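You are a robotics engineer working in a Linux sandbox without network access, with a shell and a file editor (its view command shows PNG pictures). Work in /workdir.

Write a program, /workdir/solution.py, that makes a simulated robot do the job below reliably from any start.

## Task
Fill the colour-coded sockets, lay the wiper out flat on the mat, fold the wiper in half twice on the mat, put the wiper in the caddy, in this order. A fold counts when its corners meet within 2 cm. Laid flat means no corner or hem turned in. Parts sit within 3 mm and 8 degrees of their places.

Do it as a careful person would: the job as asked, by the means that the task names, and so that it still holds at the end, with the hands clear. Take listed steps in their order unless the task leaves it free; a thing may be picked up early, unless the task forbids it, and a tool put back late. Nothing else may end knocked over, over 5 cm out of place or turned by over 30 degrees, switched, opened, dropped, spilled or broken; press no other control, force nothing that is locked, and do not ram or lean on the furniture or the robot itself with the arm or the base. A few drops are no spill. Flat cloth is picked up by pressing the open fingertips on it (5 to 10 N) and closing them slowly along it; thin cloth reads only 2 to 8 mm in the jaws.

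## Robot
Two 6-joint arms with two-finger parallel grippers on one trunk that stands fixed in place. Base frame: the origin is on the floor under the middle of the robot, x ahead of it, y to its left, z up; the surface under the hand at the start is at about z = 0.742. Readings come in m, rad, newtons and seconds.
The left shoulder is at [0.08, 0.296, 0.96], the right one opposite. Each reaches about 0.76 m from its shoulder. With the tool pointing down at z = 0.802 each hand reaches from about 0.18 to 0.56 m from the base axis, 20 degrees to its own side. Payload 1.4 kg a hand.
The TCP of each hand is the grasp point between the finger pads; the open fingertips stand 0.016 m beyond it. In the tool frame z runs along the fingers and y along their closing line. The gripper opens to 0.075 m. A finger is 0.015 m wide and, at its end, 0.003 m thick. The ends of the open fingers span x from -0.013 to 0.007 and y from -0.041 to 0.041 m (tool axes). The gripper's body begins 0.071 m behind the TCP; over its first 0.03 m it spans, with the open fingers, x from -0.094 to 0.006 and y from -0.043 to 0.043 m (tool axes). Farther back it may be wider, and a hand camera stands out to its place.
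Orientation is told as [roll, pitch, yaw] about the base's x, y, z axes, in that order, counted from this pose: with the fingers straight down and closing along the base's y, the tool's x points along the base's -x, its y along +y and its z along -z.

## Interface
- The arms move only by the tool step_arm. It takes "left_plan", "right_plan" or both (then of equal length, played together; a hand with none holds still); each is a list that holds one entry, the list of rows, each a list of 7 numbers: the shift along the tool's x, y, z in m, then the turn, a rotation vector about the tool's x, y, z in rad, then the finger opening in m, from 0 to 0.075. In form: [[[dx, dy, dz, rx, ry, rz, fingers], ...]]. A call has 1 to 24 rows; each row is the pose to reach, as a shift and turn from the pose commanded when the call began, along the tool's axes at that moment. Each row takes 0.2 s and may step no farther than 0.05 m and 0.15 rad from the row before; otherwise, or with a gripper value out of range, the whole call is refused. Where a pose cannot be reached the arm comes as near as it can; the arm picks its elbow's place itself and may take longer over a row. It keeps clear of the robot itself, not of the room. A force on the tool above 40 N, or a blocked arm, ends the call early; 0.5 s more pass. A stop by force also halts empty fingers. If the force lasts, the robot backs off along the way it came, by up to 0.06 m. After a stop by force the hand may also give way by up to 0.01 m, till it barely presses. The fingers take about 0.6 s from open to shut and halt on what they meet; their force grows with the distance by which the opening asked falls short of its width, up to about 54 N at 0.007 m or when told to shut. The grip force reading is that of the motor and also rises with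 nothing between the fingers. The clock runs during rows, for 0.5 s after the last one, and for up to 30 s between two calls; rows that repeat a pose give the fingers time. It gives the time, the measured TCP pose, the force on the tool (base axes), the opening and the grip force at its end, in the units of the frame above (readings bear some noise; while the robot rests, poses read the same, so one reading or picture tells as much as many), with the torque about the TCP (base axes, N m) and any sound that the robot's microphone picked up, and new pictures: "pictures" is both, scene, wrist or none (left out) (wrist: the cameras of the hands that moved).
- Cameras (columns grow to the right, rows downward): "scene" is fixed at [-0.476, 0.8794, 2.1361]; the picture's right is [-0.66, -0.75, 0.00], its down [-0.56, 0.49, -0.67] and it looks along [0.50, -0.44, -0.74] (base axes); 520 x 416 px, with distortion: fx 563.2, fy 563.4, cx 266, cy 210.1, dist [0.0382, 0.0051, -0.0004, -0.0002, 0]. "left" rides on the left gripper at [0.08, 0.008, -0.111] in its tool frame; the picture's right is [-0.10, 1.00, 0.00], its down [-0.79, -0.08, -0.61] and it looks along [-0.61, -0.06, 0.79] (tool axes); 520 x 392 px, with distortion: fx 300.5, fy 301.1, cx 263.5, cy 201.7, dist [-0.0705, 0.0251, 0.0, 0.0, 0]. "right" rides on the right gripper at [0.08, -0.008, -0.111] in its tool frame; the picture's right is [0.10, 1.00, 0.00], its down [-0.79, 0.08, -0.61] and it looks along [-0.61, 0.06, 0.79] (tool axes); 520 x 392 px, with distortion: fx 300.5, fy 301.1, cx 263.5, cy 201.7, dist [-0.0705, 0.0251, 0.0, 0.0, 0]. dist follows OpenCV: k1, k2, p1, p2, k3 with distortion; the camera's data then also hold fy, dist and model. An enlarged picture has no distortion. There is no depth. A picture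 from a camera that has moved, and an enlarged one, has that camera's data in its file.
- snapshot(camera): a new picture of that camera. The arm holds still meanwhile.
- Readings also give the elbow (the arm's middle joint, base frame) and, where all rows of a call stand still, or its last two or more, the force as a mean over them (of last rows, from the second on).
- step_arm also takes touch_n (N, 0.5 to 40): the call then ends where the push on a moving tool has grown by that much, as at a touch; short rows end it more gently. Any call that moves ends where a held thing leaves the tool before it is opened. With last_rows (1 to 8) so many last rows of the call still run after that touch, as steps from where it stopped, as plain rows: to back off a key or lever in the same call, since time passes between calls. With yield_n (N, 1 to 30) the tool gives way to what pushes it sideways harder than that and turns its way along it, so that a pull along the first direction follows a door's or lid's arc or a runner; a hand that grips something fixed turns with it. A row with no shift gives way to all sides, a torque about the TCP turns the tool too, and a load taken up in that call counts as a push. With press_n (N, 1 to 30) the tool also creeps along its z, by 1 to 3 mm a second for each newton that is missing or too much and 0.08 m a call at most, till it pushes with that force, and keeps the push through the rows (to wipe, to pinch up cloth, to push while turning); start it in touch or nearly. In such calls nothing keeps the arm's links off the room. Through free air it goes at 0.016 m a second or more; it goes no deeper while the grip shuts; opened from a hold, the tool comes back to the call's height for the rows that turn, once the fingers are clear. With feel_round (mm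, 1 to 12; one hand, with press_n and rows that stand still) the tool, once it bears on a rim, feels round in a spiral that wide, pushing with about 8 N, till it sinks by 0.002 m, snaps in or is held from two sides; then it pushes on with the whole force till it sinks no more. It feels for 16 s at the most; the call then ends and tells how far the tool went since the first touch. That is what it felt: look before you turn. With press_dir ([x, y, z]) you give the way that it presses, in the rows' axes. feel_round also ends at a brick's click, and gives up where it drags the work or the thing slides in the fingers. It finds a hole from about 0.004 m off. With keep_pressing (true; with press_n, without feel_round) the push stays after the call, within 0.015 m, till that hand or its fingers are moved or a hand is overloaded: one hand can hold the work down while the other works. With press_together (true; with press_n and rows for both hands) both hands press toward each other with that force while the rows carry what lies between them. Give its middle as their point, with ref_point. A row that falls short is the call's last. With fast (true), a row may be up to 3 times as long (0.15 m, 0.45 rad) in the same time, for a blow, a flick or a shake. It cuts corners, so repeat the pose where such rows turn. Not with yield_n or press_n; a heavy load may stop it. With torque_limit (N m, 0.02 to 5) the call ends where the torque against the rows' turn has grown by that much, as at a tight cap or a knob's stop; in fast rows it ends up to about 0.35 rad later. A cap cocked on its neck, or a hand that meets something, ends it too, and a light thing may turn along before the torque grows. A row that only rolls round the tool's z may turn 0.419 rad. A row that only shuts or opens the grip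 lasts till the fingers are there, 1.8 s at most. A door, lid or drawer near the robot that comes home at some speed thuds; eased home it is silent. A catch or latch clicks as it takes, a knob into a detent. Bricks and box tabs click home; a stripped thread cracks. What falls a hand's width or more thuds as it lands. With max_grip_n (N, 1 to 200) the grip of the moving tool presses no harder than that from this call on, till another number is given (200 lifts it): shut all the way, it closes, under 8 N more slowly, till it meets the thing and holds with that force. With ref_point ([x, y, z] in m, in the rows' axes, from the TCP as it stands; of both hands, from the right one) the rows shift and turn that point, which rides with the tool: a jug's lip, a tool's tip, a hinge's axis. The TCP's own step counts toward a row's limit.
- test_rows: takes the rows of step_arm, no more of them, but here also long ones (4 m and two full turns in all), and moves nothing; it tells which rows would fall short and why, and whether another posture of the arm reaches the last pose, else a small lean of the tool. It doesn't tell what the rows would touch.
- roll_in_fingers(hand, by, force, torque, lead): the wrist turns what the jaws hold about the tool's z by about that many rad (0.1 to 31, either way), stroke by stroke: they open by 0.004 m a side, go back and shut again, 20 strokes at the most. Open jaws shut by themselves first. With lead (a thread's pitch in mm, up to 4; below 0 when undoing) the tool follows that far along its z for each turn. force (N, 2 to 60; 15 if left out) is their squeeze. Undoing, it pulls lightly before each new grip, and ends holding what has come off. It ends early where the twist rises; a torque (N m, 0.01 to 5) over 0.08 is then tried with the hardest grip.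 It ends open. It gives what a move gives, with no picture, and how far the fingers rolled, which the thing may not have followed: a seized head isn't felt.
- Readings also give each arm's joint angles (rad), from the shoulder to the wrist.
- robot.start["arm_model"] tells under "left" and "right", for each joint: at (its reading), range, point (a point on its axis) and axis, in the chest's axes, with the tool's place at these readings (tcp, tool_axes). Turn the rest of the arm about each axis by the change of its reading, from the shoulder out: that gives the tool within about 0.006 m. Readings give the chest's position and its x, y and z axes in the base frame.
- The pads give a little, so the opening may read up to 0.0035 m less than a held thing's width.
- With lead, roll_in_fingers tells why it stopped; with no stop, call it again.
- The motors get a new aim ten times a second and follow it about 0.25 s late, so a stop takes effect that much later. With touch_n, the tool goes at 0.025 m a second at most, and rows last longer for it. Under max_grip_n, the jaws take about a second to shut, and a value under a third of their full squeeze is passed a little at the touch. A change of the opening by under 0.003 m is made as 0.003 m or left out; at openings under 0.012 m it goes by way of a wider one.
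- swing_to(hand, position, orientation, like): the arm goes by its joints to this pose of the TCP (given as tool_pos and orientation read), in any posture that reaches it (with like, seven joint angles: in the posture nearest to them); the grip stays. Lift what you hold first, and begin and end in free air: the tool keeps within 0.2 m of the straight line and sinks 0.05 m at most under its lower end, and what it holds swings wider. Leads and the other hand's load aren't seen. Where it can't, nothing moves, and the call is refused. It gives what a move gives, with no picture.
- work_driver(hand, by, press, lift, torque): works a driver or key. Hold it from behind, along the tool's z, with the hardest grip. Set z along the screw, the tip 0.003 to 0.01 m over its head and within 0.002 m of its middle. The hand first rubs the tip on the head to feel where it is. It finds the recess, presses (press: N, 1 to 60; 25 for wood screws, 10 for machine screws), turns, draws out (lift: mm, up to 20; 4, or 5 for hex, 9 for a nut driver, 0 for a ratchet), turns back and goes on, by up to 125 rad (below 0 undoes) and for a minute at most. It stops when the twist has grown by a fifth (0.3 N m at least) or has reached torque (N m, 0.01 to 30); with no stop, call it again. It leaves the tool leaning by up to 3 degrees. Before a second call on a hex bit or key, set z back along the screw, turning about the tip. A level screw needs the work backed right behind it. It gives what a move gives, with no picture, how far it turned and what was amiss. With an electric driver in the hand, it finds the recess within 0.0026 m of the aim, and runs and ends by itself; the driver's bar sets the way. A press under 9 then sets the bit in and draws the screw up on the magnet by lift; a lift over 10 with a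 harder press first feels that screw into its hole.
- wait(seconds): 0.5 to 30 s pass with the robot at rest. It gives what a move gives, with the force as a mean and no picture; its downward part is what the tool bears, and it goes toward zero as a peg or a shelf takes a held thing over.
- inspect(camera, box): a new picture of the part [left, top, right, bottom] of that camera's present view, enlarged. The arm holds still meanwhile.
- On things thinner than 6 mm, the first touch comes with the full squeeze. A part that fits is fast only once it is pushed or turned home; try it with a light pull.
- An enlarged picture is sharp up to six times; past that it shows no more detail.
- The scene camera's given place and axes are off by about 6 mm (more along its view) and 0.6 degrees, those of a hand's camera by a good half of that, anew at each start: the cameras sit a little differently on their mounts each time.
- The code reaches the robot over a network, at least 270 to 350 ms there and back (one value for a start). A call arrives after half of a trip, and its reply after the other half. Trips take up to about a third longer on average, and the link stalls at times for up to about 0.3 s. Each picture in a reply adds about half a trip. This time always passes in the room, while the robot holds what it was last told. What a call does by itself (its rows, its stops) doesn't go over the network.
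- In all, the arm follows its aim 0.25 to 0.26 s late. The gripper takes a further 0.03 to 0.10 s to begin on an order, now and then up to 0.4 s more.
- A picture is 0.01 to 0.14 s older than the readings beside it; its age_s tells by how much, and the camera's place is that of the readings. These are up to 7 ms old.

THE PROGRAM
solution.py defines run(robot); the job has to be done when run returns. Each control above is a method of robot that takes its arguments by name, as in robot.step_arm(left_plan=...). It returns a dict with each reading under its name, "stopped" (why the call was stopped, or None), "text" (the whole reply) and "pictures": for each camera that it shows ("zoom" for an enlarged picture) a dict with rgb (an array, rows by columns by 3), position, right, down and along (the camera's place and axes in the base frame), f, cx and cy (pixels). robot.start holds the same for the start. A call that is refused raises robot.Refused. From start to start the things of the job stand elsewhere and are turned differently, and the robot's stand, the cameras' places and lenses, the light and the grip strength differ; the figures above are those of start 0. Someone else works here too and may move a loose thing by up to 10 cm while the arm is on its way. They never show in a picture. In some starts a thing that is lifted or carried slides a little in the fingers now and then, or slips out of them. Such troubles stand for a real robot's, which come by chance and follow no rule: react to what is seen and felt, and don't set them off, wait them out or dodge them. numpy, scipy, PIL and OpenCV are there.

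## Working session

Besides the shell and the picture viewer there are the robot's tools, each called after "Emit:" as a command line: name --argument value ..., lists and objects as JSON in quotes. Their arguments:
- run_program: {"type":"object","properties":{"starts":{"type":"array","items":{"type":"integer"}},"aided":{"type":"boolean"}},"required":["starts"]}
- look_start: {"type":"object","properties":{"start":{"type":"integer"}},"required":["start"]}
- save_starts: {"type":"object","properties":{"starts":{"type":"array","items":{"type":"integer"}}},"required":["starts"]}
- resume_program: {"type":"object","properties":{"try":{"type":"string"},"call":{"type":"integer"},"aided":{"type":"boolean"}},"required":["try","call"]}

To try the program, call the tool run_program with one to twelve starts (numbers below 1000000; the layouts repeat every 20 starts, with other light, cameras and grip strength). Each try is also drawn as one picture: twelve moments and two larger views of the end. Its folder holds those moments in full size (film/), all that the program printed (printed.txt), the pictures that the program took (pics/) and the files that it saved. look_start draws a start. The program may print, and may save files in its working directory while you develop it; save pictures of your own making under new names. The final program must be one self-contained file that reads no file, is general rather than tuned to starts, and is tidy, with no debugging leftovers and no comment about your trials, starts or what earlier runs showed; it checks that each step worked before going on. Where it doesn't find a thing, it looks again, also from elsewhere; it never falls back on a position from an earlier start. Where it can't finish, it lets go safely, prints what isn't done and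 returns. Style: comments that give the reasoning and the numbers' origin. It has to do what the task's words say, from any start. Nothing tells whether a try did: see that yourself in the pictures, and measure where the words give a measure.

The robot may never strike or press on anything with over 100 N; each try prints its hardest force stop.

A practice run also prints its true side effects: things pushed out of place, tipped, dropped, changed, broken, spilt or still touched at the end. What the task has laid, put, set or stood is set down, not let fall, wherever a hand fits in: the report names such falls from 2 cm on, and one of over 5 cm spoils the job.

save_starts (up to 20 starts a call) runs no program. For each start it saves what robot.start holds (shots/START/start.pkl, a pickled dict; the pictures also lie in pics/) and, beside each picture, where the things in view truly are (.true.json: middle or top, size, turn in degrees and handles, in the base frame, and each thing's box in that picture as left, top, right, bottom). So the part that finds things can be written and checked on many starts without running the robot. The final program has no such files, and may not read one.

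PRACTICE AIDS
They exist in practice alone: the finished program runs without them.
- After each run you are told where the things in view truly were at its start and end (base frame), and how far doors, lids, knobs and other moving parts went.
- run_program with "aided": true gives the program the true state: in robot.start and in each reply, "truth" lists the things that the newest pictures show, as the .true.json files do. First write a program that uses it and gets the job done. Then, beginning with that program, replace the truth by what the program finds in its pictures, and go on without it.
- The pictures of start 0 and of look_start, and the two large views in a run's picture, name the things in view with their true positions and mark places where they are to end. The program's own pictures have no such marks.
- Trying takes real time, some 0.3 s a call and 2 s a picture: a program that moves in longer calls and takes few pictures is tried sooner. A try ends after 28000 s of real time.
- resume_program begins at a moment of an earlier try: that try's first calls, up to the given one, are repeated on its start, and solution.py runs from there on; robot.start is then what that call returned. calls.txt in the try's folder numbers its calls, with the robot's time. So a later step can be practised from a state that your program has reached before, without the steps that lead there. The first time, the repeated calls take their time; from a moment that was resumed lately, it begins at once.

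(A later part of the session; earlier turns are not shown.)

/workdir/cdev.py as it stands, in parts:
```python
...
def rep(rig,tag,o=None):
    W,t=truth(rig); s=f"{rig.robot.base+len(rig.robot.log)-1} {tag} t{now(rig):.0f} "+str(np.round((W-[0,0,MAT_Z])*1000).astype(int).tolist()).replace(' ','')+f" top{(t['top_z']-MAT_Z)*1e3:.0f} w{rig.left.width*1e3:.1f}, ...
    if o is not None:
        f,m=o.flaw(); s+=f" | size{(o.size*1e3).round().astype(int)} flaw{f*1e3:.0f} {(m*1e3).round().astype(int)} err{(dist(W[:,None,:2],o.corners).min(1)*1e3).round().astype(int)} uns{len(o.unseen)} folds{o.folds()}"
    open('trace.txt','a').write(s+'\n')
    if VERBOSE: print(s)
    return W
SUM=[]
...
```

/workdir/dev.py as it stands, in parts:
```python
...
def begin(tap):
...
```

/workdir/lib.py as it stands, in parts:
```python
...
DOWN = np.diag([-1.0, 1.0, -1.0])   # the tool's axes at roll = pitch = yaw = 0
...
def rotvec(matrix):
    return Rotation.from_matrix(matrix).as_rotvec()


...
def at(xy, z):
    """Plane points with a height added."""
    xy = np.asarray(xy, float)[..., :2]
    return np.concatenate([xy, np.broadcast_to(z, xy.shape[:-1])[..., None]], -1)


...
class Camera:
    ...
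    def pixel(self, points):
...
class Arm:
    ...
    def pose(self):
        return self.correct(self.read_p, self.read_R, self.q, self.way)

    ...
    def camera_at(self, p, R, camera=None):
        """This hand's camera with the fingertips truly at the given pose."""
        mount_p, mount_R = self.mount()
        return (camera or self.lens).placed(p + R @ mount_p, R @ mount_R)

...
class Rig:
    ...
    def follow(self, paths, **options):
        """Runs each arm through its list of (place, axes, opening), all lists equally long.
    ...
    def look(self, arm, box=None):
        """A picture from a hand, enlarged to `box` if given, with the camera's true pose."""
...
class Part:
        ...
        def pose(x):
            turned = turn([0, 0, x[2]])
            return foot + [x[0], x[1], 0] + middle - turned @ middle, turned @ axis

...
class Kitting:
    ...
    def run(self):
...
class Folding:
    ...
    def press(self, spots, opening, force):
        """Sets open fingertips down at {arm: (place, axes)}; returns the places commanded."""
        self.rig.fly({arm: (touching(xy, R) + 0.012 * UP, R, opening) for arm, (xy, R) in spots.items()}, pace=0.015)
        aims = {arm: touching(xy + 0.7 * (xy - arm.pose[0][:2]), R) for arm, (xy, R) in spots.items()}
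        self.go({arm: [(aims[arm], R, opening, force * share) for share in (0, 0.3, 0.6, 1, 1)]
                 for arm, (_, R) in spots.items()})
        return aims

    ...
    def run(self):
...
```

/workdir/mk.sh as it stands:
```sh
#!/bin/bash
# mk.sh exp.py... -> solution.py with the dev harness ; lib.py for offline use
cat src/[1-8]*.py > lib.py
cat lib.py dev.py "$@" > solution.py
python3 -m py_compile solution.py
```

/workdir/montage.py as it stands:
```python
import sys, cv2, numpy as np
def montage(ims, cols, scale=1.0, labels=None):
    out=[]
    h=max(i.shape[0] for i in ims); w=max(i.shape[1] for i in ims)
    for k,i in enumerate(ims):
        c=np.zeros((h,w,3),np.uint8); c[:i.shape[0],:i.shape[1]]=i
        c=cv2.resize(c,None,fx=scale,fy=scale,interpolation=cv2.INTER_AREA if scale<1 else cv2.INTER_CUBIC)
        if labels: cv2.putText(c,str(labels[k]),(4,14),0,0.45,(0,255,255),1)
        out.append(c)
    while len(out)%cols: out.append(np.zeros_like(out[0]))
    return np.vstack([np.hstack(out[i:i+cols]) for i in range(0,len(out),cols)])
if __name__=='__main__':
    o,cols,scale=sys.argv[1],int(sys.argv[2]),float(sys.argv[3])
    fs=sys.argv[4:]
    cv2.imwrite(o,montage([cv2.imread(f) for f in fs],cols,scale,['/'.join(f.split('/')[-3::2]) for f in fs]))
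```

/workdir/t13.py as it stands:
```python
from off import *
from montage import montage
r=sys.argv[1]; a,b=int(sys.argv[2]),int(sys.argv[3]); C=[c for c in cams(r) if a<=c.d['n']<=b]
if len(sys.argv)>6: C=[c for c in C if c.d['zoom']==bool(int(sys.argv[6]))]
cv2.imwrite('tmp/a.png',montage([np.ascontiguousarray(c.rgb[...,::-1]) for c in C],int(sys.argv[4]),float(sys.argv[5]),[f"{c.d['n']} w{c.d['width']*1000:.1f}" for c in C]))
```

```bash
cd /workdir && for s in 11 19 5; do grep -B1 -A1 -m1 'scooped' runs/103_start$s/trace.txt | cut -c1-150; grep CP runs/103_start$s/trace.txt | tr '\n' ' '; echo; done; grep -n 'seen' runs/103_start11/trace.txt | sed -n 10,14p | cut -c1-200; cat > x4.py <<'E'
def tipzoom(rig,arm,half=60):
    u,v=arm.camera_at(np.zeros(3),np.eye(3)).pixel(np.zeros(3)); return rig.look(arm,[u-half,v-0.85*half,u+half,v+0.65*half])
_pinch=Folding.pinch
def slowpinch(self, spots, opening, force, shift=(0, 0), least=0.0012):
    aims = self.press(spots, opening, force); arm=self.rig.left; R=spots[arm][1]
    tipzoom(self.rig,arm)
    for gap in np.linspace(opening,0,5)[1:]:
        self.rig.follow({arm:[(aims[arm]+at(shift,0)*(1-gap/opening),R,gap,force)]*2}); tipzoom(self.rig,arm); print(arm.pose[0],arm.width,rotvec(arm.pose[1]@DOWN))
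    rep(self.rig,'end'); raise SystemExit('x')
def experiment(tap):
    rig=begin(tap); Folding.pinch=slowpinch
    try: rig.fold.run()
    except SystemExit: print(*SUM)
E
./mk.sh cdev.py x4.py
```

```text
458 seen t774 [[601,-16,9],[596,-36,1],[598,-39,2],[594,-38,13]] top18 w39.8,75.0 | size[168 140] flaw5 [3 4 7 1] err[21  4  3  6] uns0 folds2
466 scooped t791 [[598,-16,9],[598,-37,1],[599,-41,2],[595,-41,12]] top25 w2.3,75.0
468 in 0.14 0.07 0.00 t797 [[589,214,14],[591,196,24],[592,196,26],[586,200,33]] top33 w2.3,75.0
CP cal 39 CP wiper 149 CP wiper 167 CP wiper 185 CP wiper 201 CP wiper 217 CP wiper 237 CP wiper 257 CP wiper 272 CP wiper 298 CP wiper 310 CP wiper 332 CP wiper 351 CP wiper 367 CP wiper 382 CP wiper 397 CP wiper 412 CP wiper 427 CP wiper 442 CP wiper 454 CP wiper 471 CP wiper 484 CP wiper 491 
446 seen t732 [[564,-3,17],[557,-28,1],[559,-29,3],[560,-28,11]] top20 w40.0,74.7 | size[172 139] flaw7 [3 4 6 2] err[27  8  6  5] uns0 folds2
454 scooped t748 [[566,-1,15],[559,-28,1],[561,-30,3],[561,-29,11]] top25 w2.2,74.7
456 in 0.15 0.00 0.00 t754 [[562,218,18],[547,180,3],[549,180,4],[549,181,13]] top29 w2.2,74.7
CP cal 39 CP wiper 146 CP wiper 162 CP wiper 180 CP wiper 196 CP wiper 212 CP wiper 233 CP wiper 253 CP wiper 268 CP wiper 294 CP wiper 306 CP wiper 326 CP wiper 343 CP wiper 359 CP wiper 374 CP wiper 387 CP wiper 401 CP wiper 413 CP wiper 427 CP wiper 442 CP wiper 459 
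324 seen t503 [[634,-79,12],[637,-80,1],[639,-82,3],[637,-85,14]] top18 w74.9,74.9 | size[169 140] flaw6 [6 5 6 2] err[7 7 6 2] uns0 folds2
332 scooped t521 [[640,-71,12],[638,-79,1],[639,-81,3],[638,-82,14]] top21 w1.9,74.9
334 in 0.13 0.38 0.17 t527 [[627,148,15],[618,130,3],[622,131,4],[623,133,16]] top22 w1.9,74.9
CP cal 39 CP wiper 142 CP wiper 158 CP wiper 174 CP wiper 190 CP wiper 209 CP wiper 227 CP wiper 242 CP wiper 268 CP wiper 280 CP wiper 300 CP wiper 319 CP wiper 337 
28:315 seen t502 [[547,-130,20],[552,-139,1],[554,-142,2],[550,-136,18]] top20 w45.1,75.0 | size[168 137] flaw5 [3 3 1 3] err[10  1  4  4] uns0 folds2
32:337 seen t539 [[548,-132,13],[552,-133,1],[553,-136,3],[550,-138,10]] top15 w45.1,75.0 | size[169 138] flaw4 [4 3 3 2] err[5 3 2 2] uns0 folds2
34:356 seen t568 [[595,-35,13],[598,-36,1],[600,-39,3],[596,-41,10]] top15 w75.0,75.0 | size[169 138] flaw5 [3 4 2 3] err[4 3 3 2] uns0 folds2
36:371 seen t598 [[597,-37,12],[599,-40,1],[601,-43,3],[598,-44,11]] top15 w39.8,75.0 | size[168 135] flaw13 [2 4 3 2] err[6 2 2 2] uns0 folds2
38:386 seen t630 [[599,-41,12],[601,-45,1],[603,-47,3],[600,-48,11]] top15 w39.8,75.0 | size[169 135] flaw5 [4 4 3 1] err[6 2 2 2] uns0 folds2
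```

Emit:
resume_program --try "103_start11" --call 351 --aided true

```text
start 11: the program ran to its end; ended at 589 s after 20 calls; force stops 0; side effects: shift cloth is still touched; picture: runs/104_start11/film.png
truly, at the start (base frame, m): oil dropper middle [0.296, 0.458, 0.782], turned 135.0 degrees; tip brush middle [0.296, 0.29, 0.776], turned 40.0 degrees; green gauge middle [0.285, 0.353, 0.773], turned -71.0 degrees; red gauge middle [0.377, 0.485, 0.773], turned -61.0 degrees; wax stick middle [0.456, 0.438, 0.771], turned -56.0 degrees; wiper middle [0.389, -0.453, 0.741], its own corners [[0.229, -0.315, 0.742], [0.217, -0.582, 0.74], [0.554, -0.597, 0.741], [0.561, -0.319, 0.741]], 99% lying open; mat top [0.47, -0.07, 0.742], turned -90.0 degrees; caddy top [0.538, 0.275, 0.744], turned -90.0 degrees; caddy middle [0.51, 0.275, 0.752], turned -90.0 degrees
truly, at the end (base frame, m): oil dropper middle [0.377, 0.355, 0.786], turned 163.0 degrees; tip brush middle [0.379, 0.314, 0.78], turned 67.0 degrees; green gauge middle [0.378, 0.275, 0.776], turned -85.0 degrees; red gauge middle [0.378, 0.234, 0.776], turned -31.0 degrees; wax stick middle [0.378, 0.194, 0.774], turned -61.0 degrees; wiper middle [0.519, 0.026, 0.745], its own corners [[0.599, -0.033, 0.754], [0.601, -0.038, 0.743], [0.603, -0.041, 0.745], [0.6, -0.041, 0.753]], 27% lying open; mat top [0.47, -0.07, 0.742], turned -90.0 degrees; caddy top [0.538, 0.275, 0.744], turned -90.0 degrees; caddy middle [0.51, 0.275, 0.752], turned -90.0 degrees; leaflet middle [0.819, 0.01, 0.873], turned -90.0 degrees
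truly, parts that move: spares box lid flap turns from 90 (shut) to 0 (open) degrees: 0 at the start, 0 to 0 on the way, 0 at the end
356 seen t568 [[595,-35,13],[598,-36,1],[600,-39,3],[596,-41,10]] top15 w75.0,75.0 | size[169 138] flaw5 [5 4 3 1] err[5 4 3 1] uns0 folds2
[0.5169 0.0965 0.7462] 0.0184 [-0.0823 -0.0763 -0.0075]
[0.5166 0.0944 0.7465] 0.0122 [-0.0838 -0.0793 -0.0059]
[0.5166 0.0923 0.7465] 0.0064 [-0.0766 -0.0793 -0.0056]
[0.5168 0.0904 0.7467] 0.0 [-0.0734 -0.0764 -0.0042]
371 end t587 [[596,-31,12],[598,-36,1],[600,-39,3],[597,-39,11]] top15 w0.0,75.0
P12(3,2,2|5,-2,9|-1,-3,12)
```

```bash
cd /workdir && python3 t13.py last 0 999 3 0.7 1; cat runs/104*/trace.txt | cut -c1-150
```

```text
356 seen t568 [[595,-35,13],[598,-36,1],[600,-39,3],[596,-41,10]] top15 w75.0,75.0 | size[169 138] flaw5 [5 4 3 1] err[5 4 3 1] uns0 folds2
371 end t587 [[596,-31,12],[598,-36,1],[600,-39,3],[597,-39,11]] top15 w0.0,75.0
```

View /workdir/tmp/a.png

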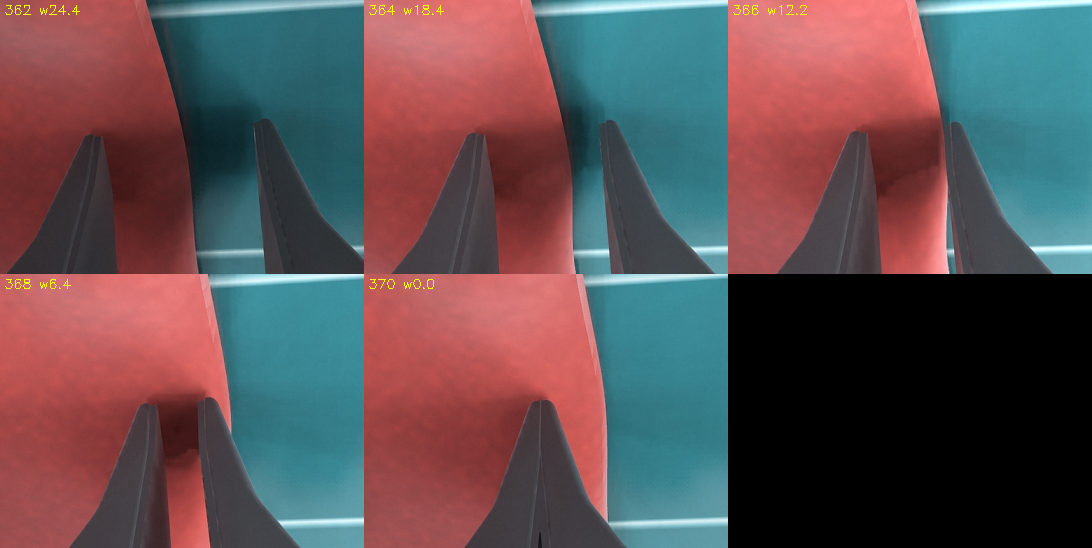

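```bash
cd /workdir && ls && wc -l src/*.py && cat src/65_folding.py
```

```text
__pycache__
base.py
c1.py
c2.py
c3.py
c4.py
cdev.py
dev.py
e1.py
e10.py
e11.py
e12.py
e13.py
e14.py
e15.py
e16.py
e17.py
e18.py
e19.py
e2.py
e20.py
e21.py
e22.py
e23.py
e24.py
e25.py
e26.py
e27.py
e28.py
e29.py
e3.py
e30.py
e31.py
e32.py
e33.py
e4.py
e5.py
e6.py
e7.py
e8.py
e9.py
ecloth.py
ed.py
fem.py
k1.py
k2.py
k3.py
k4.py
k5.py
kin.py
lg.py
lib.py
mk.sh
montage.py
off.py
p1.py
p2.py
p3.py
p4.py
pics
pv.py
runs
shots
show.py
solution.py
src
start0
t1.py
t10.py
t11.py
t12.py
t13.py
t14.py
t15.py
t16.py
t17.py
t18.py
t19.py
t2.py
t20.py
t21.py
t22.py
t23.py
t24.py
t25.py
t26.py
t27.py
t28.py
t3.py
t4.py
t5.py
t6.py
t7.py
t8.py
t9.py
tmp
two.py
v1.py
v2.py
vis.py
x1.py
x2.py
x3.py
x4.py
   163 src/10_geometry.py
    79 src/15_vision.py
   362 src/20_arm.py
   199 src/30_mat.py
   253 src/50_parts.py
   354 src/55_kitting.py
   112 src/60_wiper.py
   482 src/65_folding.py
  2004 total


# ---------------------------------------------------------------------------------------------
# Steps 2 to 4: the wiper is laid out, folded twice and put away
# ---------------------------------------------------------------------------------------------

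P = dict(hem=0.003, g=0.04, edge=-0.005, F=8, used=0.038, brush=0.035, h=0.01, extra=0.0, pin=0.012, troll=-0.08, tF=6)


def touching(xy, R):
    """Where the fingertips rest on cloth; a leaning tip meets it with its edge, 7 mm off its line."""
    return at(xy, MAT_Z + 0.001 + 0.007 * abs(R[2, 0]))


def facing_in(ahead, side, lean=0.0):
    """Axes of a hand that faces the other one and closes along `ahead`; leaning that way, it reaches farther.

    Tilted by 0.45, the two grippers' bodies stay 3 cm apart when their tips are 13 cm apart.
    """
    return turn(-lean * at(across(ahead), 0)) @ tool(angle_of(-side * across(ahead)), 0.45)


def polyline(corners, steps):
    """Rows along straight pieces between corners, no entry changing by more than its step."""
    corners = np.array(corners, float)
    return [row for a, b in zip(corners, corners[1:])
            for row in np.linspace(a, b, int(np.max(np.abs(b - a) / steps)) + 2)[1:]]


class Folding:
    def __init__(self, rig, kitting):
        self.rig, self.kitting = rig, kitting
        self.near_edge, self.right_edge = rig.mat - MAT_HALF
        self.place = rig.mat + [-0.03, -0.33]       # where the wiper is expected
        self.ahead = np.array([1.0, 0.0])           # about the direction of its long side as it lay flat
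        self.z = HEM_Z                              # the height of its outline
        self.smoothed = self.caddy_seen = False
        self.scoops = 0

    # -- Looking

    def view(self, arm, target, height=0.96):
        """A picture with the target in the part of it that the fingers leave free."""
        yaw = arm.outward(target)
        for tilt in np.arange(-0.1, 0.7, 0.1):
            R = tool(yaw, tilt)
            p = at(target + target - arm.camera_at(at(target, height), R).on_plane([260, 120], MAT_Z), height)
            while p[0] < 0.25:      # keeps the camera off the robot's own deck
                p[0] += 0.01
            if arm.ease(p, R) > 0.03:
                self.rig.fly({arm: (p, R, OPEN)}, hold=1)
                return [self.rig.look(arm)]
        return []

    def survey(self):
        """Finds the wiper, and looks from more places until its whole hem has been seen."""
        arm, z = self.rig.left if self.place[1] > self.rig.mat[1] + 0.15 else self.rig.right, self.z
        self.clear_for(arm)
        cameras = self.view(arm, self.place)
        search = [self.place + shift for shift in ([0, -0.2], [0.15, 0], [0, 0.2], [-0.15, 0])] + [self.rig.mat]
        for _ in range(8):
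            outline = Outline(cameras, self.place, z) if cameras else None
            if outline and outline.found:
                self.place = outline.centre
                if len(outline.unseen) < 4:
                    break
                # The next view is aimed where most of the hem is still hidden.
                target = outline.unseen[(dist(outline.unseen[:, None], outline.unseen) < 0.1).sum(1).argmax()]
            elif search:
                target = search.pop(0)
            cameras += self.view(arm, target)
        if not (outline and outline.found):
            raise Unfinished("the wiper is nowhere to be seen")
        self.ahead = outline.facing(self.ahead).ahead
        return outline

    def clear_for(self, arm):
        other = self.rig.right if arm is self.rig.left else self.rig.left
        if other.pose[0][1] * other.side < 0.4:
            park(self.rig, other)

    # -- Touching

    def hover(self, spots, opening, outline):
        """Goes above {arm: (place, axes)}, and checks from there that the wiper is still as the outline has it."""
        self.rig.fly({arm: (at(xy, MAT_Z + 0.06), R, opening) for arm, (xy, R) in spots.items()}, hold=1)
        cameras = [self.rig.look(arm) for arm in spots]
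        if not all(outline.agrees(camera) for camera in cameras):
            raise Unfinished("the wiper is no longer where it was")
        return cameras

    def press(self, spots, opening, force):
        """Sets open fingertips down at {arm: (place, axes)}; returns the places commanded."""
        self.rig.fly({arm: (touching(xy, R) + 0.012 * UP, R, opening) for arm, (xy, R) in spots.items()}, pace=0.015)
        aims = {arm: touching(xy + 0.7 * (xy - arm.pose[0][:2]), R) for arm, (xy, R) in spots.items()}
        self.go({arm: [(aims[arm], R, opening, force * share) for share in (0, 0.3, 0.6, 1, 1)]
                 for arm, (_, R) in spots.items()})
        return aims

    def go(self, paths):
        stopped = self.rig.follow(paths)
        if stopped:
            raise Unfinished(f"a move with the wiper was cut short: {stopped}")

    def pinch(self, spots, opening, force, shift=(0, 0), least=0.0012):
        """Presses on the wiper and closes slowly along it, while the hands move by `shift`.

        If less than `least` is then between the fingers, they smooth the cloth out again.
        """
        aims = self.press(spots, opening, force)

        def paths(rows):
            return {arm: [(aims[arm] + at(shift, 0) * (1 - gap / opening), R, gap, force * share) for gap, share in rows]
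                    for arm, (_, R) in spots.items()}

        for _ in range(4):
            # A pleat that buckles between the fingers can be taken for a lost hold, which ends the call.
            gap = min(arm.width for arm in spots)
            if not self.rig.follow(paths([(gap, 1)] + polyline([(gap, 1), (0, 1)], 0.0045) + [(0, 1)] * 3)):
                break
        self.widths = [round(arm.width * 1e3, 1) for arm in spots]
        if min(arm.width for arm in spots) < least:
            self.rig.follow(paths(polyline([(0, 1), (opening, 1), (opening, 0)], [0.0045, 0.5])))
            raise Unfinished("the fingers caught too little of the wiper")
        self.go(paths([(0, 0.5), (0, 0)]))

    def check_hold(self, arms):
        for arm in arms:
            if arm.width < 0.001:       # empty fingers read 0, a single pleat 1.7 mm or more
                raise Unfinished(f"the {arm.name} hand has no hold on the wiper")

    def rise(self, *arms):
        self.rig.withdraw(arms, 0.8, pace=0.015)

    def tilt_for(self, arm, spots, turns):
        """The yaws and the least tilt with which a hand follows these spots on the mat and turns."""
        yaws = turns + np.mean([arm.outward(xy) for xy in spots] - turns)
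        some = np.linspace(0, len(spots) - 1, 4).astype(int)
        return yaws, max(arm.least_tilt([at(spots[i], MAT_Z), at(spots[i], MAT_Z + 0.06)], yaws[i]) for i in some)

    def drag(self, arm, outline, spots, turns, opening):
        """Slides the wiper under open fingertips, which go through the spots and turn by the turns.

        They hold it better than the mat does, so it follows them like a card.
        """
        yaws, tilt = self.tilt_for(arm, spots, turns)
        start = {arm: (spots[0], tool(yaws[0], tilt))}
        self.hover(start, opening, outline)
        self.press(start, opening, 3)
        R = tool(yaws[-1], tilt)
        self.go({arm: [(touching(xy, R), tool(yaw, tilt), opening, 3) for xy, yaw in zip(spots, yaws)]})
        # Friction leaves the soft arm about 8 mm behind.
        end = touching(2 * spots[-1] - arm.pose[0][:2], R)
        self.go({arm: [(end, R, opening, 3)] * 2 + [(touching(spots[-1], R), R, opening, 0)]})
        self.rise(arm)
        self.place = spots[-1] + turned(outline.centre - spots[0], turns[-1])
        self.ahead = turned(outline.ahead, turns[-1])

    def slide(self, outline, offset, stations):
        """Slides the folded wiper, held at an offset from its centre, through (x, y, turn) stations."""
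        stations = [(*outline.centre, 0)] + stations
        rows = np.array(stations[:1] + polyline(stations, [0.015, 0.015, 0.08]))
        self.drag(self.rig.right, outline, rows[:, :2] + turned(offset, rows[:, 2]), rows[:, 2], OPEN)

    def tow(self, outline, goal, angle):
        """Draws the flat wiper to a goal and turns it by an angle.

        One layer buckles if it is pushed or twisted.  So it is held far to the front, at a spot
        behind which it swings by the angle of its own accord, as a trailer does.
        """
        holds = plane_grid([0, 0], outline.size / 2 - 0.026, 0.01).reshape(-1, 2) @ [outline.ahead, outline.left]
        travels = goal + turned(holds, angle) - outline.centre - holds
        shares = np.linspace(0, 1, int(dist(travels, 0).max() / 0.015) + 3)
        spots, turns = outline.centre + holds + shares[:, None, None] * travels, np.zeros((len(shares), len(holds)))
        for i in range(1, len(shares)):
            # 0.008 m2 stands for the wiper's size; it comes from summing the friction over its area.
            levers = (across(turned(holds, turns[i - 1])) * travels).sum(1) * shares[1]
            turns[i] = turns[i - 1] + levers / (0.008 + dist(holds, 0) ** 2)
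        # A pressing fingertip can catch on the mat's edge, so a hold ends before it would cross that.
        inside = (MAT_HALF - np.abs(spots - self.rig.mat)).min(-1)
        free = (inside * np.sign(inside[0]) > 0.019) & (spots[..., 0] > self.near_edge + 0.02)
        ends = np.cumprod(free & (dist(spots, self.rig.right.foot) < 0.61), 0).sum(0) - 1
        lead, length = (holds * unit(travels)).sum(1), dist(travels, 0) * shares[ends]
        cost = np.abs(angle - turns[ends, np.arange(len(ends))]) - 8 * lead * length + 20 * np.maximum(0.03 - lead, 0)
        usable = np.nonzero((ends > 0) & (length > 0.015))[0]
        for i in usable[np.argsort(cost[usable])][:60:3]:
            way = spots[:ends[i] + 1, i], turns[:ends[i] + 1, i]
            if self.tilt_for(self.rig.right, *way)[1] < 0.7:
                self.mark(f'tow {(holds[i]@np.c_[outline.ahead,outline.left]).round(3)} {travels[i].round(3)}*{shares[ends[i]]:.2f} a{angle:.2f} gives{way[1][-1]:.2f}')
                return self.drag(self.rig.right, outline, *way, 0.016)
        raise Unfinished("the wiper is out of reach")

    # -- Step 2: flat on the mat

    def lay_out(self, outline):
        """One move toward the flat wiper's place on the mat; says whether it is there already.

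        A hem that meets the mat's 2 mm step head on is turned under.  So one corner is lifted over
        the step, and the hem then climbs it slantwise, starting from that corner.
        """
        mat = self.rig.mat
        # At x = 0.48 both hands reach it well and have room to lay the first fold toward the robot.
        goal = np.array([np.clip(0.48, mat[0] - 0.04, mat[0] + 0.04), mat[1] - 0.03])
        angle, onto = angle_of(outline.ahead), outline.corners[[0, 3], 1] - self.right_edge
        if dist(outline.centre, goal) < 0.025 and abs(angle) < 0.15:
            return True
        # The far corner leads if it is the nearer to the mat, unless it would have to be lifted out of reach.
        end = 1 if angle > 0 and (onto[1] > 0.004 or mat[0] < 0.5) else -1

        def slanted(least, x, pick, depth):
            """Tows until the hem slants by `least`, with the corner that `pick` picks so deep on the mat."""
            slant = end * max(end * angle, least) - angle
            offsets = turned(outline.corners - outline.centre, slant)
            self.tow(outline, np.array([max(x, self.near_edge + 0.02 - offsets[:, 0].min()),
                                        self.right_edge + depth - pick(offsets[[0, 3], 1])]), slant)

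        # Drawn by its near corner, the wiper swings toward the table's edge; by its far one, out of reach.
        x = self.near_edge + 0.21 if end > 0 else goal[0]
        if onto.min() > 0.01:
            self.tow(outline, goal, -angle)
        elif onto.max() > 0.06:         # there is room for the fingers on the mat
            slanted(max(abs(angle), 0.3) + 0.1, outline.centre[0], min, 0.04)
        elif onto.max() > 0.004:
            slanted(0.3, outline.centre[0], max, 0.095)
        elif onto.max() < -0.06 or end * angle < 0.05 or end * (outline.centre[0] - x) > 0.04:
            slanted(0.15, x, max, -0.025)
        else:
            self.lift_corner(outline, end, 0.07 - onto.max())
        return False

    def lift_corner(self, outline, end, by):
        """Pinches up the near (-1) or far (1) left corner, and lays it down again farther to the left."""
        arm, left, yaw = self.rig.right, outline.left, angle_of(outline.ahead)
        corner, inset = outline.corners[3 * (end > 0)], 0.022 * end * outline.ahead + 0.027 * left
        swing = 2.5 * end * by      # rad a metre: see tow
        R = tool(yaw, max(arm.least_tilt([at(corner - inset + [0, k * by], MAT_Z + z) for z in (0, 0.06)], yaw + k * swing)
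                          for k in (0, 1)))
        camera, = self.hover({arm: (corner - inset, R)}, 0.04, outline)
        xy = corner_seen(camera, corner, unit(inset)) - inset
        self.pinch({arm: (xy, R)}, 0.04, 7, -0.02 * left)
        start = xy - 0.02 * left
        goal, R_goal = start + [0, by], turn(swing * UP) @ R
        rows = polyline([(*start, 0.004, 0), (*start, 0.024, 0), (*(goal - [0, 0.01]), 0.024, swing), (*goal, 0.014, swing),
                         (*goal, 0.004, swing)], [0.01, 0.01, 0.008, 0.1])
        self.go({arm: [(at(row, MAT_Z + row[2]), turn(row[3] * UP) @ R, 0) for row in rows]})
        # Opening under pressure, the outer finger draws the pleat out again; the hand moves on to take up slack.
        rows = polyline([(0, 0), (0, 5), (0.04, 5), (0.04, 0)], [0.004, 1.5])
        self.go({arm: [(touching(goal + gap / 2 * (turned(left, swing) + [0, 0.7]), R_goal), R_goal, gap, force)
                       for gap, force in rows]})
        self.rise(arm)
        self.place, self.ahead = outline.centre + [swing / 8, by / 2], turned(outline.ahead, swing)

    # -- Step 3: the folds

    def lean_for(self, spots, ahead, height):
        return max(arm.least_lean([at(xy, MAT_Z + height)], lambda lean: facing_in(ahead, arm.side, lean))
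                   for arm, xy in spots.items())

    def fold_first(self, outline):
        """Lifts the wiper by the middles of its long hems, so that the halves hang together, and lays it down."""
        rig, ahead = self.rig, outline.ahead
        spots = {rig.left: outline.corners[[0, 3]].mean(0) - 0.025 * outline.left,
                 rig.right: outline.corners[[1, 2]].mean(0) + 0.025 * outline.left}
        top = max(self.near_edge + 0.22 - outline.centre[0], 0.01)
        lean = self.lean_for({arm: xy + top * ahead for arm, xy in spots.items()}, ahead, 0.18)
        holds = {arm: (xy, facing_in(ahead, arm.side)) for arm, xy in spots.items()}
        self.hover(holds, 0.04, outline)
        self.pinch(holds, 0.04, 7)
        # The halves hang 14 to 17 cm long.  Their hems are first brushed along the mat until they trail, and
        # then kept taut on the way down; set down slack, the lower hem would be rolled under.
        way = [(0, 0.18), (0, 0.17), (0.07, 0.137), (0.12, 0.1), (0.165, 0.052), (0.19, 0.015), (0.21, 0.006)]
        rows = polyline([(0, 0.005, 0)] + [(top - back, height, lean * (1 - back / 0.21)) for back, height in way],
                        [0.011, 0.011, 0.1])
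        self.go({arm: [(at(xy + shift * ahead, MAT_Z + height), facing_in(ahead, arm.side, lean), 0)
                       for shift, height, lean in rows] for arm, xy in spots.items()})
        self.check_hold(spots)
        rig.grip({arm: 0.04 for arm in spots}, rows=4)
        self.rise(*spots)
        self.place = outline.centre + (top - 0.135) * ahead

    def turn_strip(self, outline):
        """Slides the strip to where the second fold is made: pointing ahead, its open side to the left."""
        # Nearer than 0.26 the hands would meet the robot's deck; farther left, the parts in their sockets.
        goal = np.array([max(0.26, self.near_edge + 0.015) + WIPER[1] / 2, self.rig.mat[1]])
        angle = np.pi / 2 - angle_of(outline.ahead)
        if dist(outline.centre, goal) < 0.014 and abs(angle) < 0.1:
            return True
        # While it turns, its corners are to stay on the mat.
        pivot = np.maximum(goal, self.rig.mat - MAT_HALF + 0.175)
        stations = [(*pivot, 0), (*pivot, angle)] if abs(angle) > 0.3 else []
        self.slide(outline, np.zeros(2), stations + [(*goal, angle)])
        return False

    def fold_second(self, outline):
        """Carries the strip's near end over onto its far end."""
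        rig, ahead, left = self.rig, -outline.left, outline.ahead
        near, far = outline.corners[[3, 0]].mean(0), outline.corners[[2, 1]]
        half = outline.size[0] / 2 - 0.021

        def hands(middle, left):
            return {arm: middle + arm.side * half * left for arm in rig.arms}

        def rows(middle, left, height, lean, opening):
            return {arm: (at(xy, MAT_Z + height), facing_in(-across(left), arm.side, lean), opening)
                    for arm, xy in hands(middle, left).items()}

        def swing(shares, end, end_left, lean):
            path = [rows(start + k * (end - start), unit(left + k * (end_left - left)),
                         0.006 + 0.008 * k + 0.15 * np.sqrt(k - k * k), lean * k, 0) for k in shares]
            self.go({arm: [row[arm] for row in path] for arm in rig.arms})
            self.check_hold(rig.arms)

        # The inner fingers pin the strip and the outer ones push its hem toward them: so both layers buckle.
        opening = P['g']
        start = near + (P['edge'] + opening) * ahead
        holds = {arm: (xy, facing_in(ahead, arm.side, 0.05)) for arm, xy in hands(start - opening / 2 * ahead, left).items()}
        self.hover(holds, opening, outline)
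        self.pinch(holds, opening, P['F'], opening / 2 * ahead, least=0.0033)
        self.mark('pinched')
        shares = (1 - np.cos(np.linspace(0, np.pi, 25)[1:])) / 2
        swing(shares[:11], far.mean(0) - P['used'] * ahead, left, 0)

        # Pinching draws the far end a centimetre or two out of place, so it is measured again from half way.
        far = np.array([corner_seen(rig.look(arm), xy, unit(ahead + arm.side * left)) for arm, xy in zip(rig.arms, far)])
        self.mark('mid'+str((far*1e3).round().tolist()))
        end_left = unit(far[0] - far[1])
        ahead = -across(end_left)
        end = far.mean(0) - P['used'] * ahead
        lean = self.lean_for(hands(end, end_left), ahead, 0.012)
        swing(shares[11:], end, end_left, lean)
        self.mark('down')

        # The hem stands up between the fingers; it springs flat as they open and pass on above it.
        lean = self.lean_for(hands(end + P['brush'] * ahead, end_left), ahead, 0.04)
        for shift, height in ((0.014, 0.016), (P['brush'], 0.03)):
            rig.fly(rows(end + shift * ahead, end_left, height, lean, 0.045), pace=0.005)
        self.mark('brushed')
        rig.fly(rows(end, end_left, 0.13, lean, None))
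        self.place, self.z, self.smoothed = end - 0.015 * ahead, PACKET_Z, False

    def turn_packet(self, outline):
        """Turns the packet so that its last fold faces the tray; says whether it does already."""
        angle = wrap(self.kitting.caddy.yaw - angle_of(outline.ahead))
        if abs(angle) < 0.3:
            return True
        self.slide(outline, np.zeros(2), [(*outline.centre, angle)])
        return False

    def flatten_hem(self, outline):
        """Takes out the kink that the pinch leaves 15 mm from the upper hem.

        Pressed flat, the hem springs back to 45 degrees.  So it is bent the other way: one fingertip
        holds it down and draws it 12 mm toward the other, which raises a small arch at the kink.
        """
        arm, left, yaw = self.rig.right, outline.left, angle_of(outline.ahead)
        for hem in outline.corners[2] - 0.016 * outline.ahead, outline.corners[1] + 0.016 * outline.ahead:
            tilt = arm.least_tilt([at(hem + 0.05 * left, z) for z in (MAT_Z, MAT_Z + 0.06)], yaw, roll=-0.15)
            camera, = self.hover({arm: (hem, tool(yaw, tilt))}, 0.012, outline)
            pin = edge_seen(camera, hem, -left) + (0.034 + P['hem']) * left
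            self.rig.fly({arm: (at(pin - 0.006 * left, MAT_Z + 0.035), tool(yaw, tilt, -0.15), None)})
            aim = self.press({arm: (pin - 0.006 * left, tool(yaw, tilt, -0.15))}, 0.012, 4)[arm] + 0.003 * UP
            # Rows are (opening, roll, force).  The lower finger pins the packet while the other lays the hem out.
            rows = polyline([(0.012, -0.15, 4), (0.034, -0.15, 4), (0.034, 0, 4), (0.034, 0, 4), (0.023, 0, 4),
                             (0.023, 0, 4), (0.034, 0, 4), (0.034, 0, 0)], [0.003, 0.05, 1.5])
            self.go({arm: [(aim - at((gap - 0.012) / 2 * left, roll * gap / 2), tool(yaw, tilt, roll), gap, force)
                           for gap, roll, force in rows]})
            self.rise(arm)
            self.mark('flattened')

    # -- Step 4: into the caddy

    def tray_plan(self):
        """How far along the tray the packet is to lie, and the hand's tilts on the mat and in the tray.

        A tilted hand reaches farther, but its camera then hangs low over the parts in their sockets.
        """
        arm, caddy, options = self.rig.left, self.kitting.caddy, []
        for along in np.arange(0.13, 0.195, 0.01):      # the packet then has a centimetre to spare at each end
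            def tilt(aside, least):
                return arm.least_tilt([at(caddy.place([along, aside]), MAT_Z + z) for z in (0, 0.04)], caddy.yaw, least)

            first = tilt(-0.195, 0)
            last = tilt(0.075, max(first - 0.2, 0))     # more would twist the packet
            room = min(hand_room(at(caddy.place([along, aside]), z), tool(caddy.yaw, last), 0.03, self.kitting.things())
                       for aside, z in ((-0.08, STRIP_Z), (-0.04, STRIP_Z), (0, STRIP_Z), (0.04, TRAY_Z + 0.01), (0.07, TRAY_Z + 0.006)))
            options.append((min(room, 0.02) - 0.1 * first - 0.1 * abs(along - 0.15), along, first, last))
        return max(options)[1:]

    def line_up(self, outline):
        """Slides the packet beside the tray; says whether it is there already."""
        caddy = self.kitting.caddy
        goal, angle = caddy.place([self.tray_plan()[0], -0.245]), wrap(caddy.yaw - angle_of(outline.ahead))
        if np.all(np.abs(caddy.local(outline.centre) - caddy.local(goal)) < [0.015, 0.02]) and abs(angle) < 0.12:
            return True
        self.slide(outline, -0.025 * outline.ahead, [(*goal, angle)])
        return False

    def put_away(self, outline):
        """Takes the packet by its last fold, draws it over the tray's rim, and lays it down inside."""
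        rig, arm, caddy = self.rig, self.rig.left, self.kitting.caddy
        along, first, last = self.tray_plan()
        pin = P['pin'] + 0.002 * self.scoops
        self.scoops += 1
        left, yaw, opening = outline.left, angle_of(outline.ahead), pin + 0.012
        fold = outline.corners[[0, 3]].mean(0)
        first = arm.least_tilt([at(fold - 0.015 * left, MAT_Z + z) for z in (0, 0.06)], yaw, first, P['troll'])
        R = tool(yaw, first, P['troll'])
        self.clear_for(arm)
        camera, = self.hover({arm: (fold, R)}, opening, outline)
        start = edge_seen(camera, fold, left) - pin * left
        self.pinch({arm: (start + opening / 2 * left, R)}, opening, P['tF'], -(opening / 2 + P['extra']) * left, least=0.002)
        self.mark(f'scooped')

        def clear(p, R, gap):
            """The pose, raised until the hand keeps off the parts."""
            while hand_room(p, R, gap, self.kitting.things()) < 0.008:
                p = p + 0.002 * UP
            return p, R, gap

        # Rows are (x, y, z, yaw, tilt).  The fold passes 14 mm above the rim.
        way = [(*start, MAT_Z + 0.008, yaw, first), (*(start + 0.015 * left), MAT_Z + 0.02, yaw, first)] + [
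            (*caddy.place([along, aside]), z, caddy.yaw, tilt) for aside, z, tilt in (
                (-0.135, STRIP_Z + 0.014, first), (-0.05, STRIP_Z + 0.014, last), (0.07 - pin, TRAY_Z + 0.01, last))]
        self.caddy_seen = False
        self.go({arm: [clear(row[:3], tool(*row[3:]), 0) for row in polyline(way, [0.012, 0.012, 0.01, 0.05, 0.05])]})
        self.mark(f'in {along:.2f} {first:.2f} {last:.2f}')
        self.check_hold([arm])
        p, R = at(caddy.place([along, 0.088 - pin]), TRAY_Z + 0.01), tool(caddy.yaw, last)
        rig.move({arm: clear(p, R, 0.036)}, pace=0.006, hold=2)
        self.rise(arm)
        self.place = caddy.place([along, 0])

    def let_go(self):
        """After a mishap: lowers what is still held, lets go of it and gets the hands clear."""
        rig = self.rig
        for arm in rig.arms:
            p, R = arm.pose
            if arm.gap < 0.005 and arm.width > 0.001:
                rig.move({arm: (at(p, min(p[2], self.kitting.floor_at(p) + 0.012)), R, 0)}, pace=0.012)
        rig.grip({arm: max(arm.width, 0.04) for arm in rig.arms}, rows=4)
        self.rise(*rig.arms)
        rig.withdraw(rig.arms, 0.87)

    def advance(self):
        """Looks how far the work has got, and makes the next move; says whether it is all done."""
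        outline, caddy = self.survey(), self.kitting.caddy
        self.mark('seen', outline)
        folds = outline.folds()
        if folds == 0:
            if self.lay_out(outline):
                self.fold_first(outline)
        elif folds == 1:
            if self.turn_strip(outline):
                self.fold_second(outline)
        elif folds is None:
            raise SystemExit('mess')
        elif not self.smoothed:
            if self.turn_packet(outline):
                self.flatten_hem(outline)
                self.smoothed = True
        else:
            if not self.caddy_seen:
                self.kitting.run()      # makes sure of the parts again, and finds where the caddy now stands
                self.caddy_seen = True
            if caddy.within(TRAY_BOX, outline.corners, 0.008).all():
                return True
            if self.line_up(outline):
                self.put_away(outline)
        return False

    def run(self):
        for _ in range(22):
            try:
                if self.advance():
                    return
            except Unfinished as mishap:
                print(f"trying again: {mishap}")
                self.let_go()
        raise Unfinished("the wiper is not folded and put away")

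    def mark(self, tag, outline=None):
        pass
```

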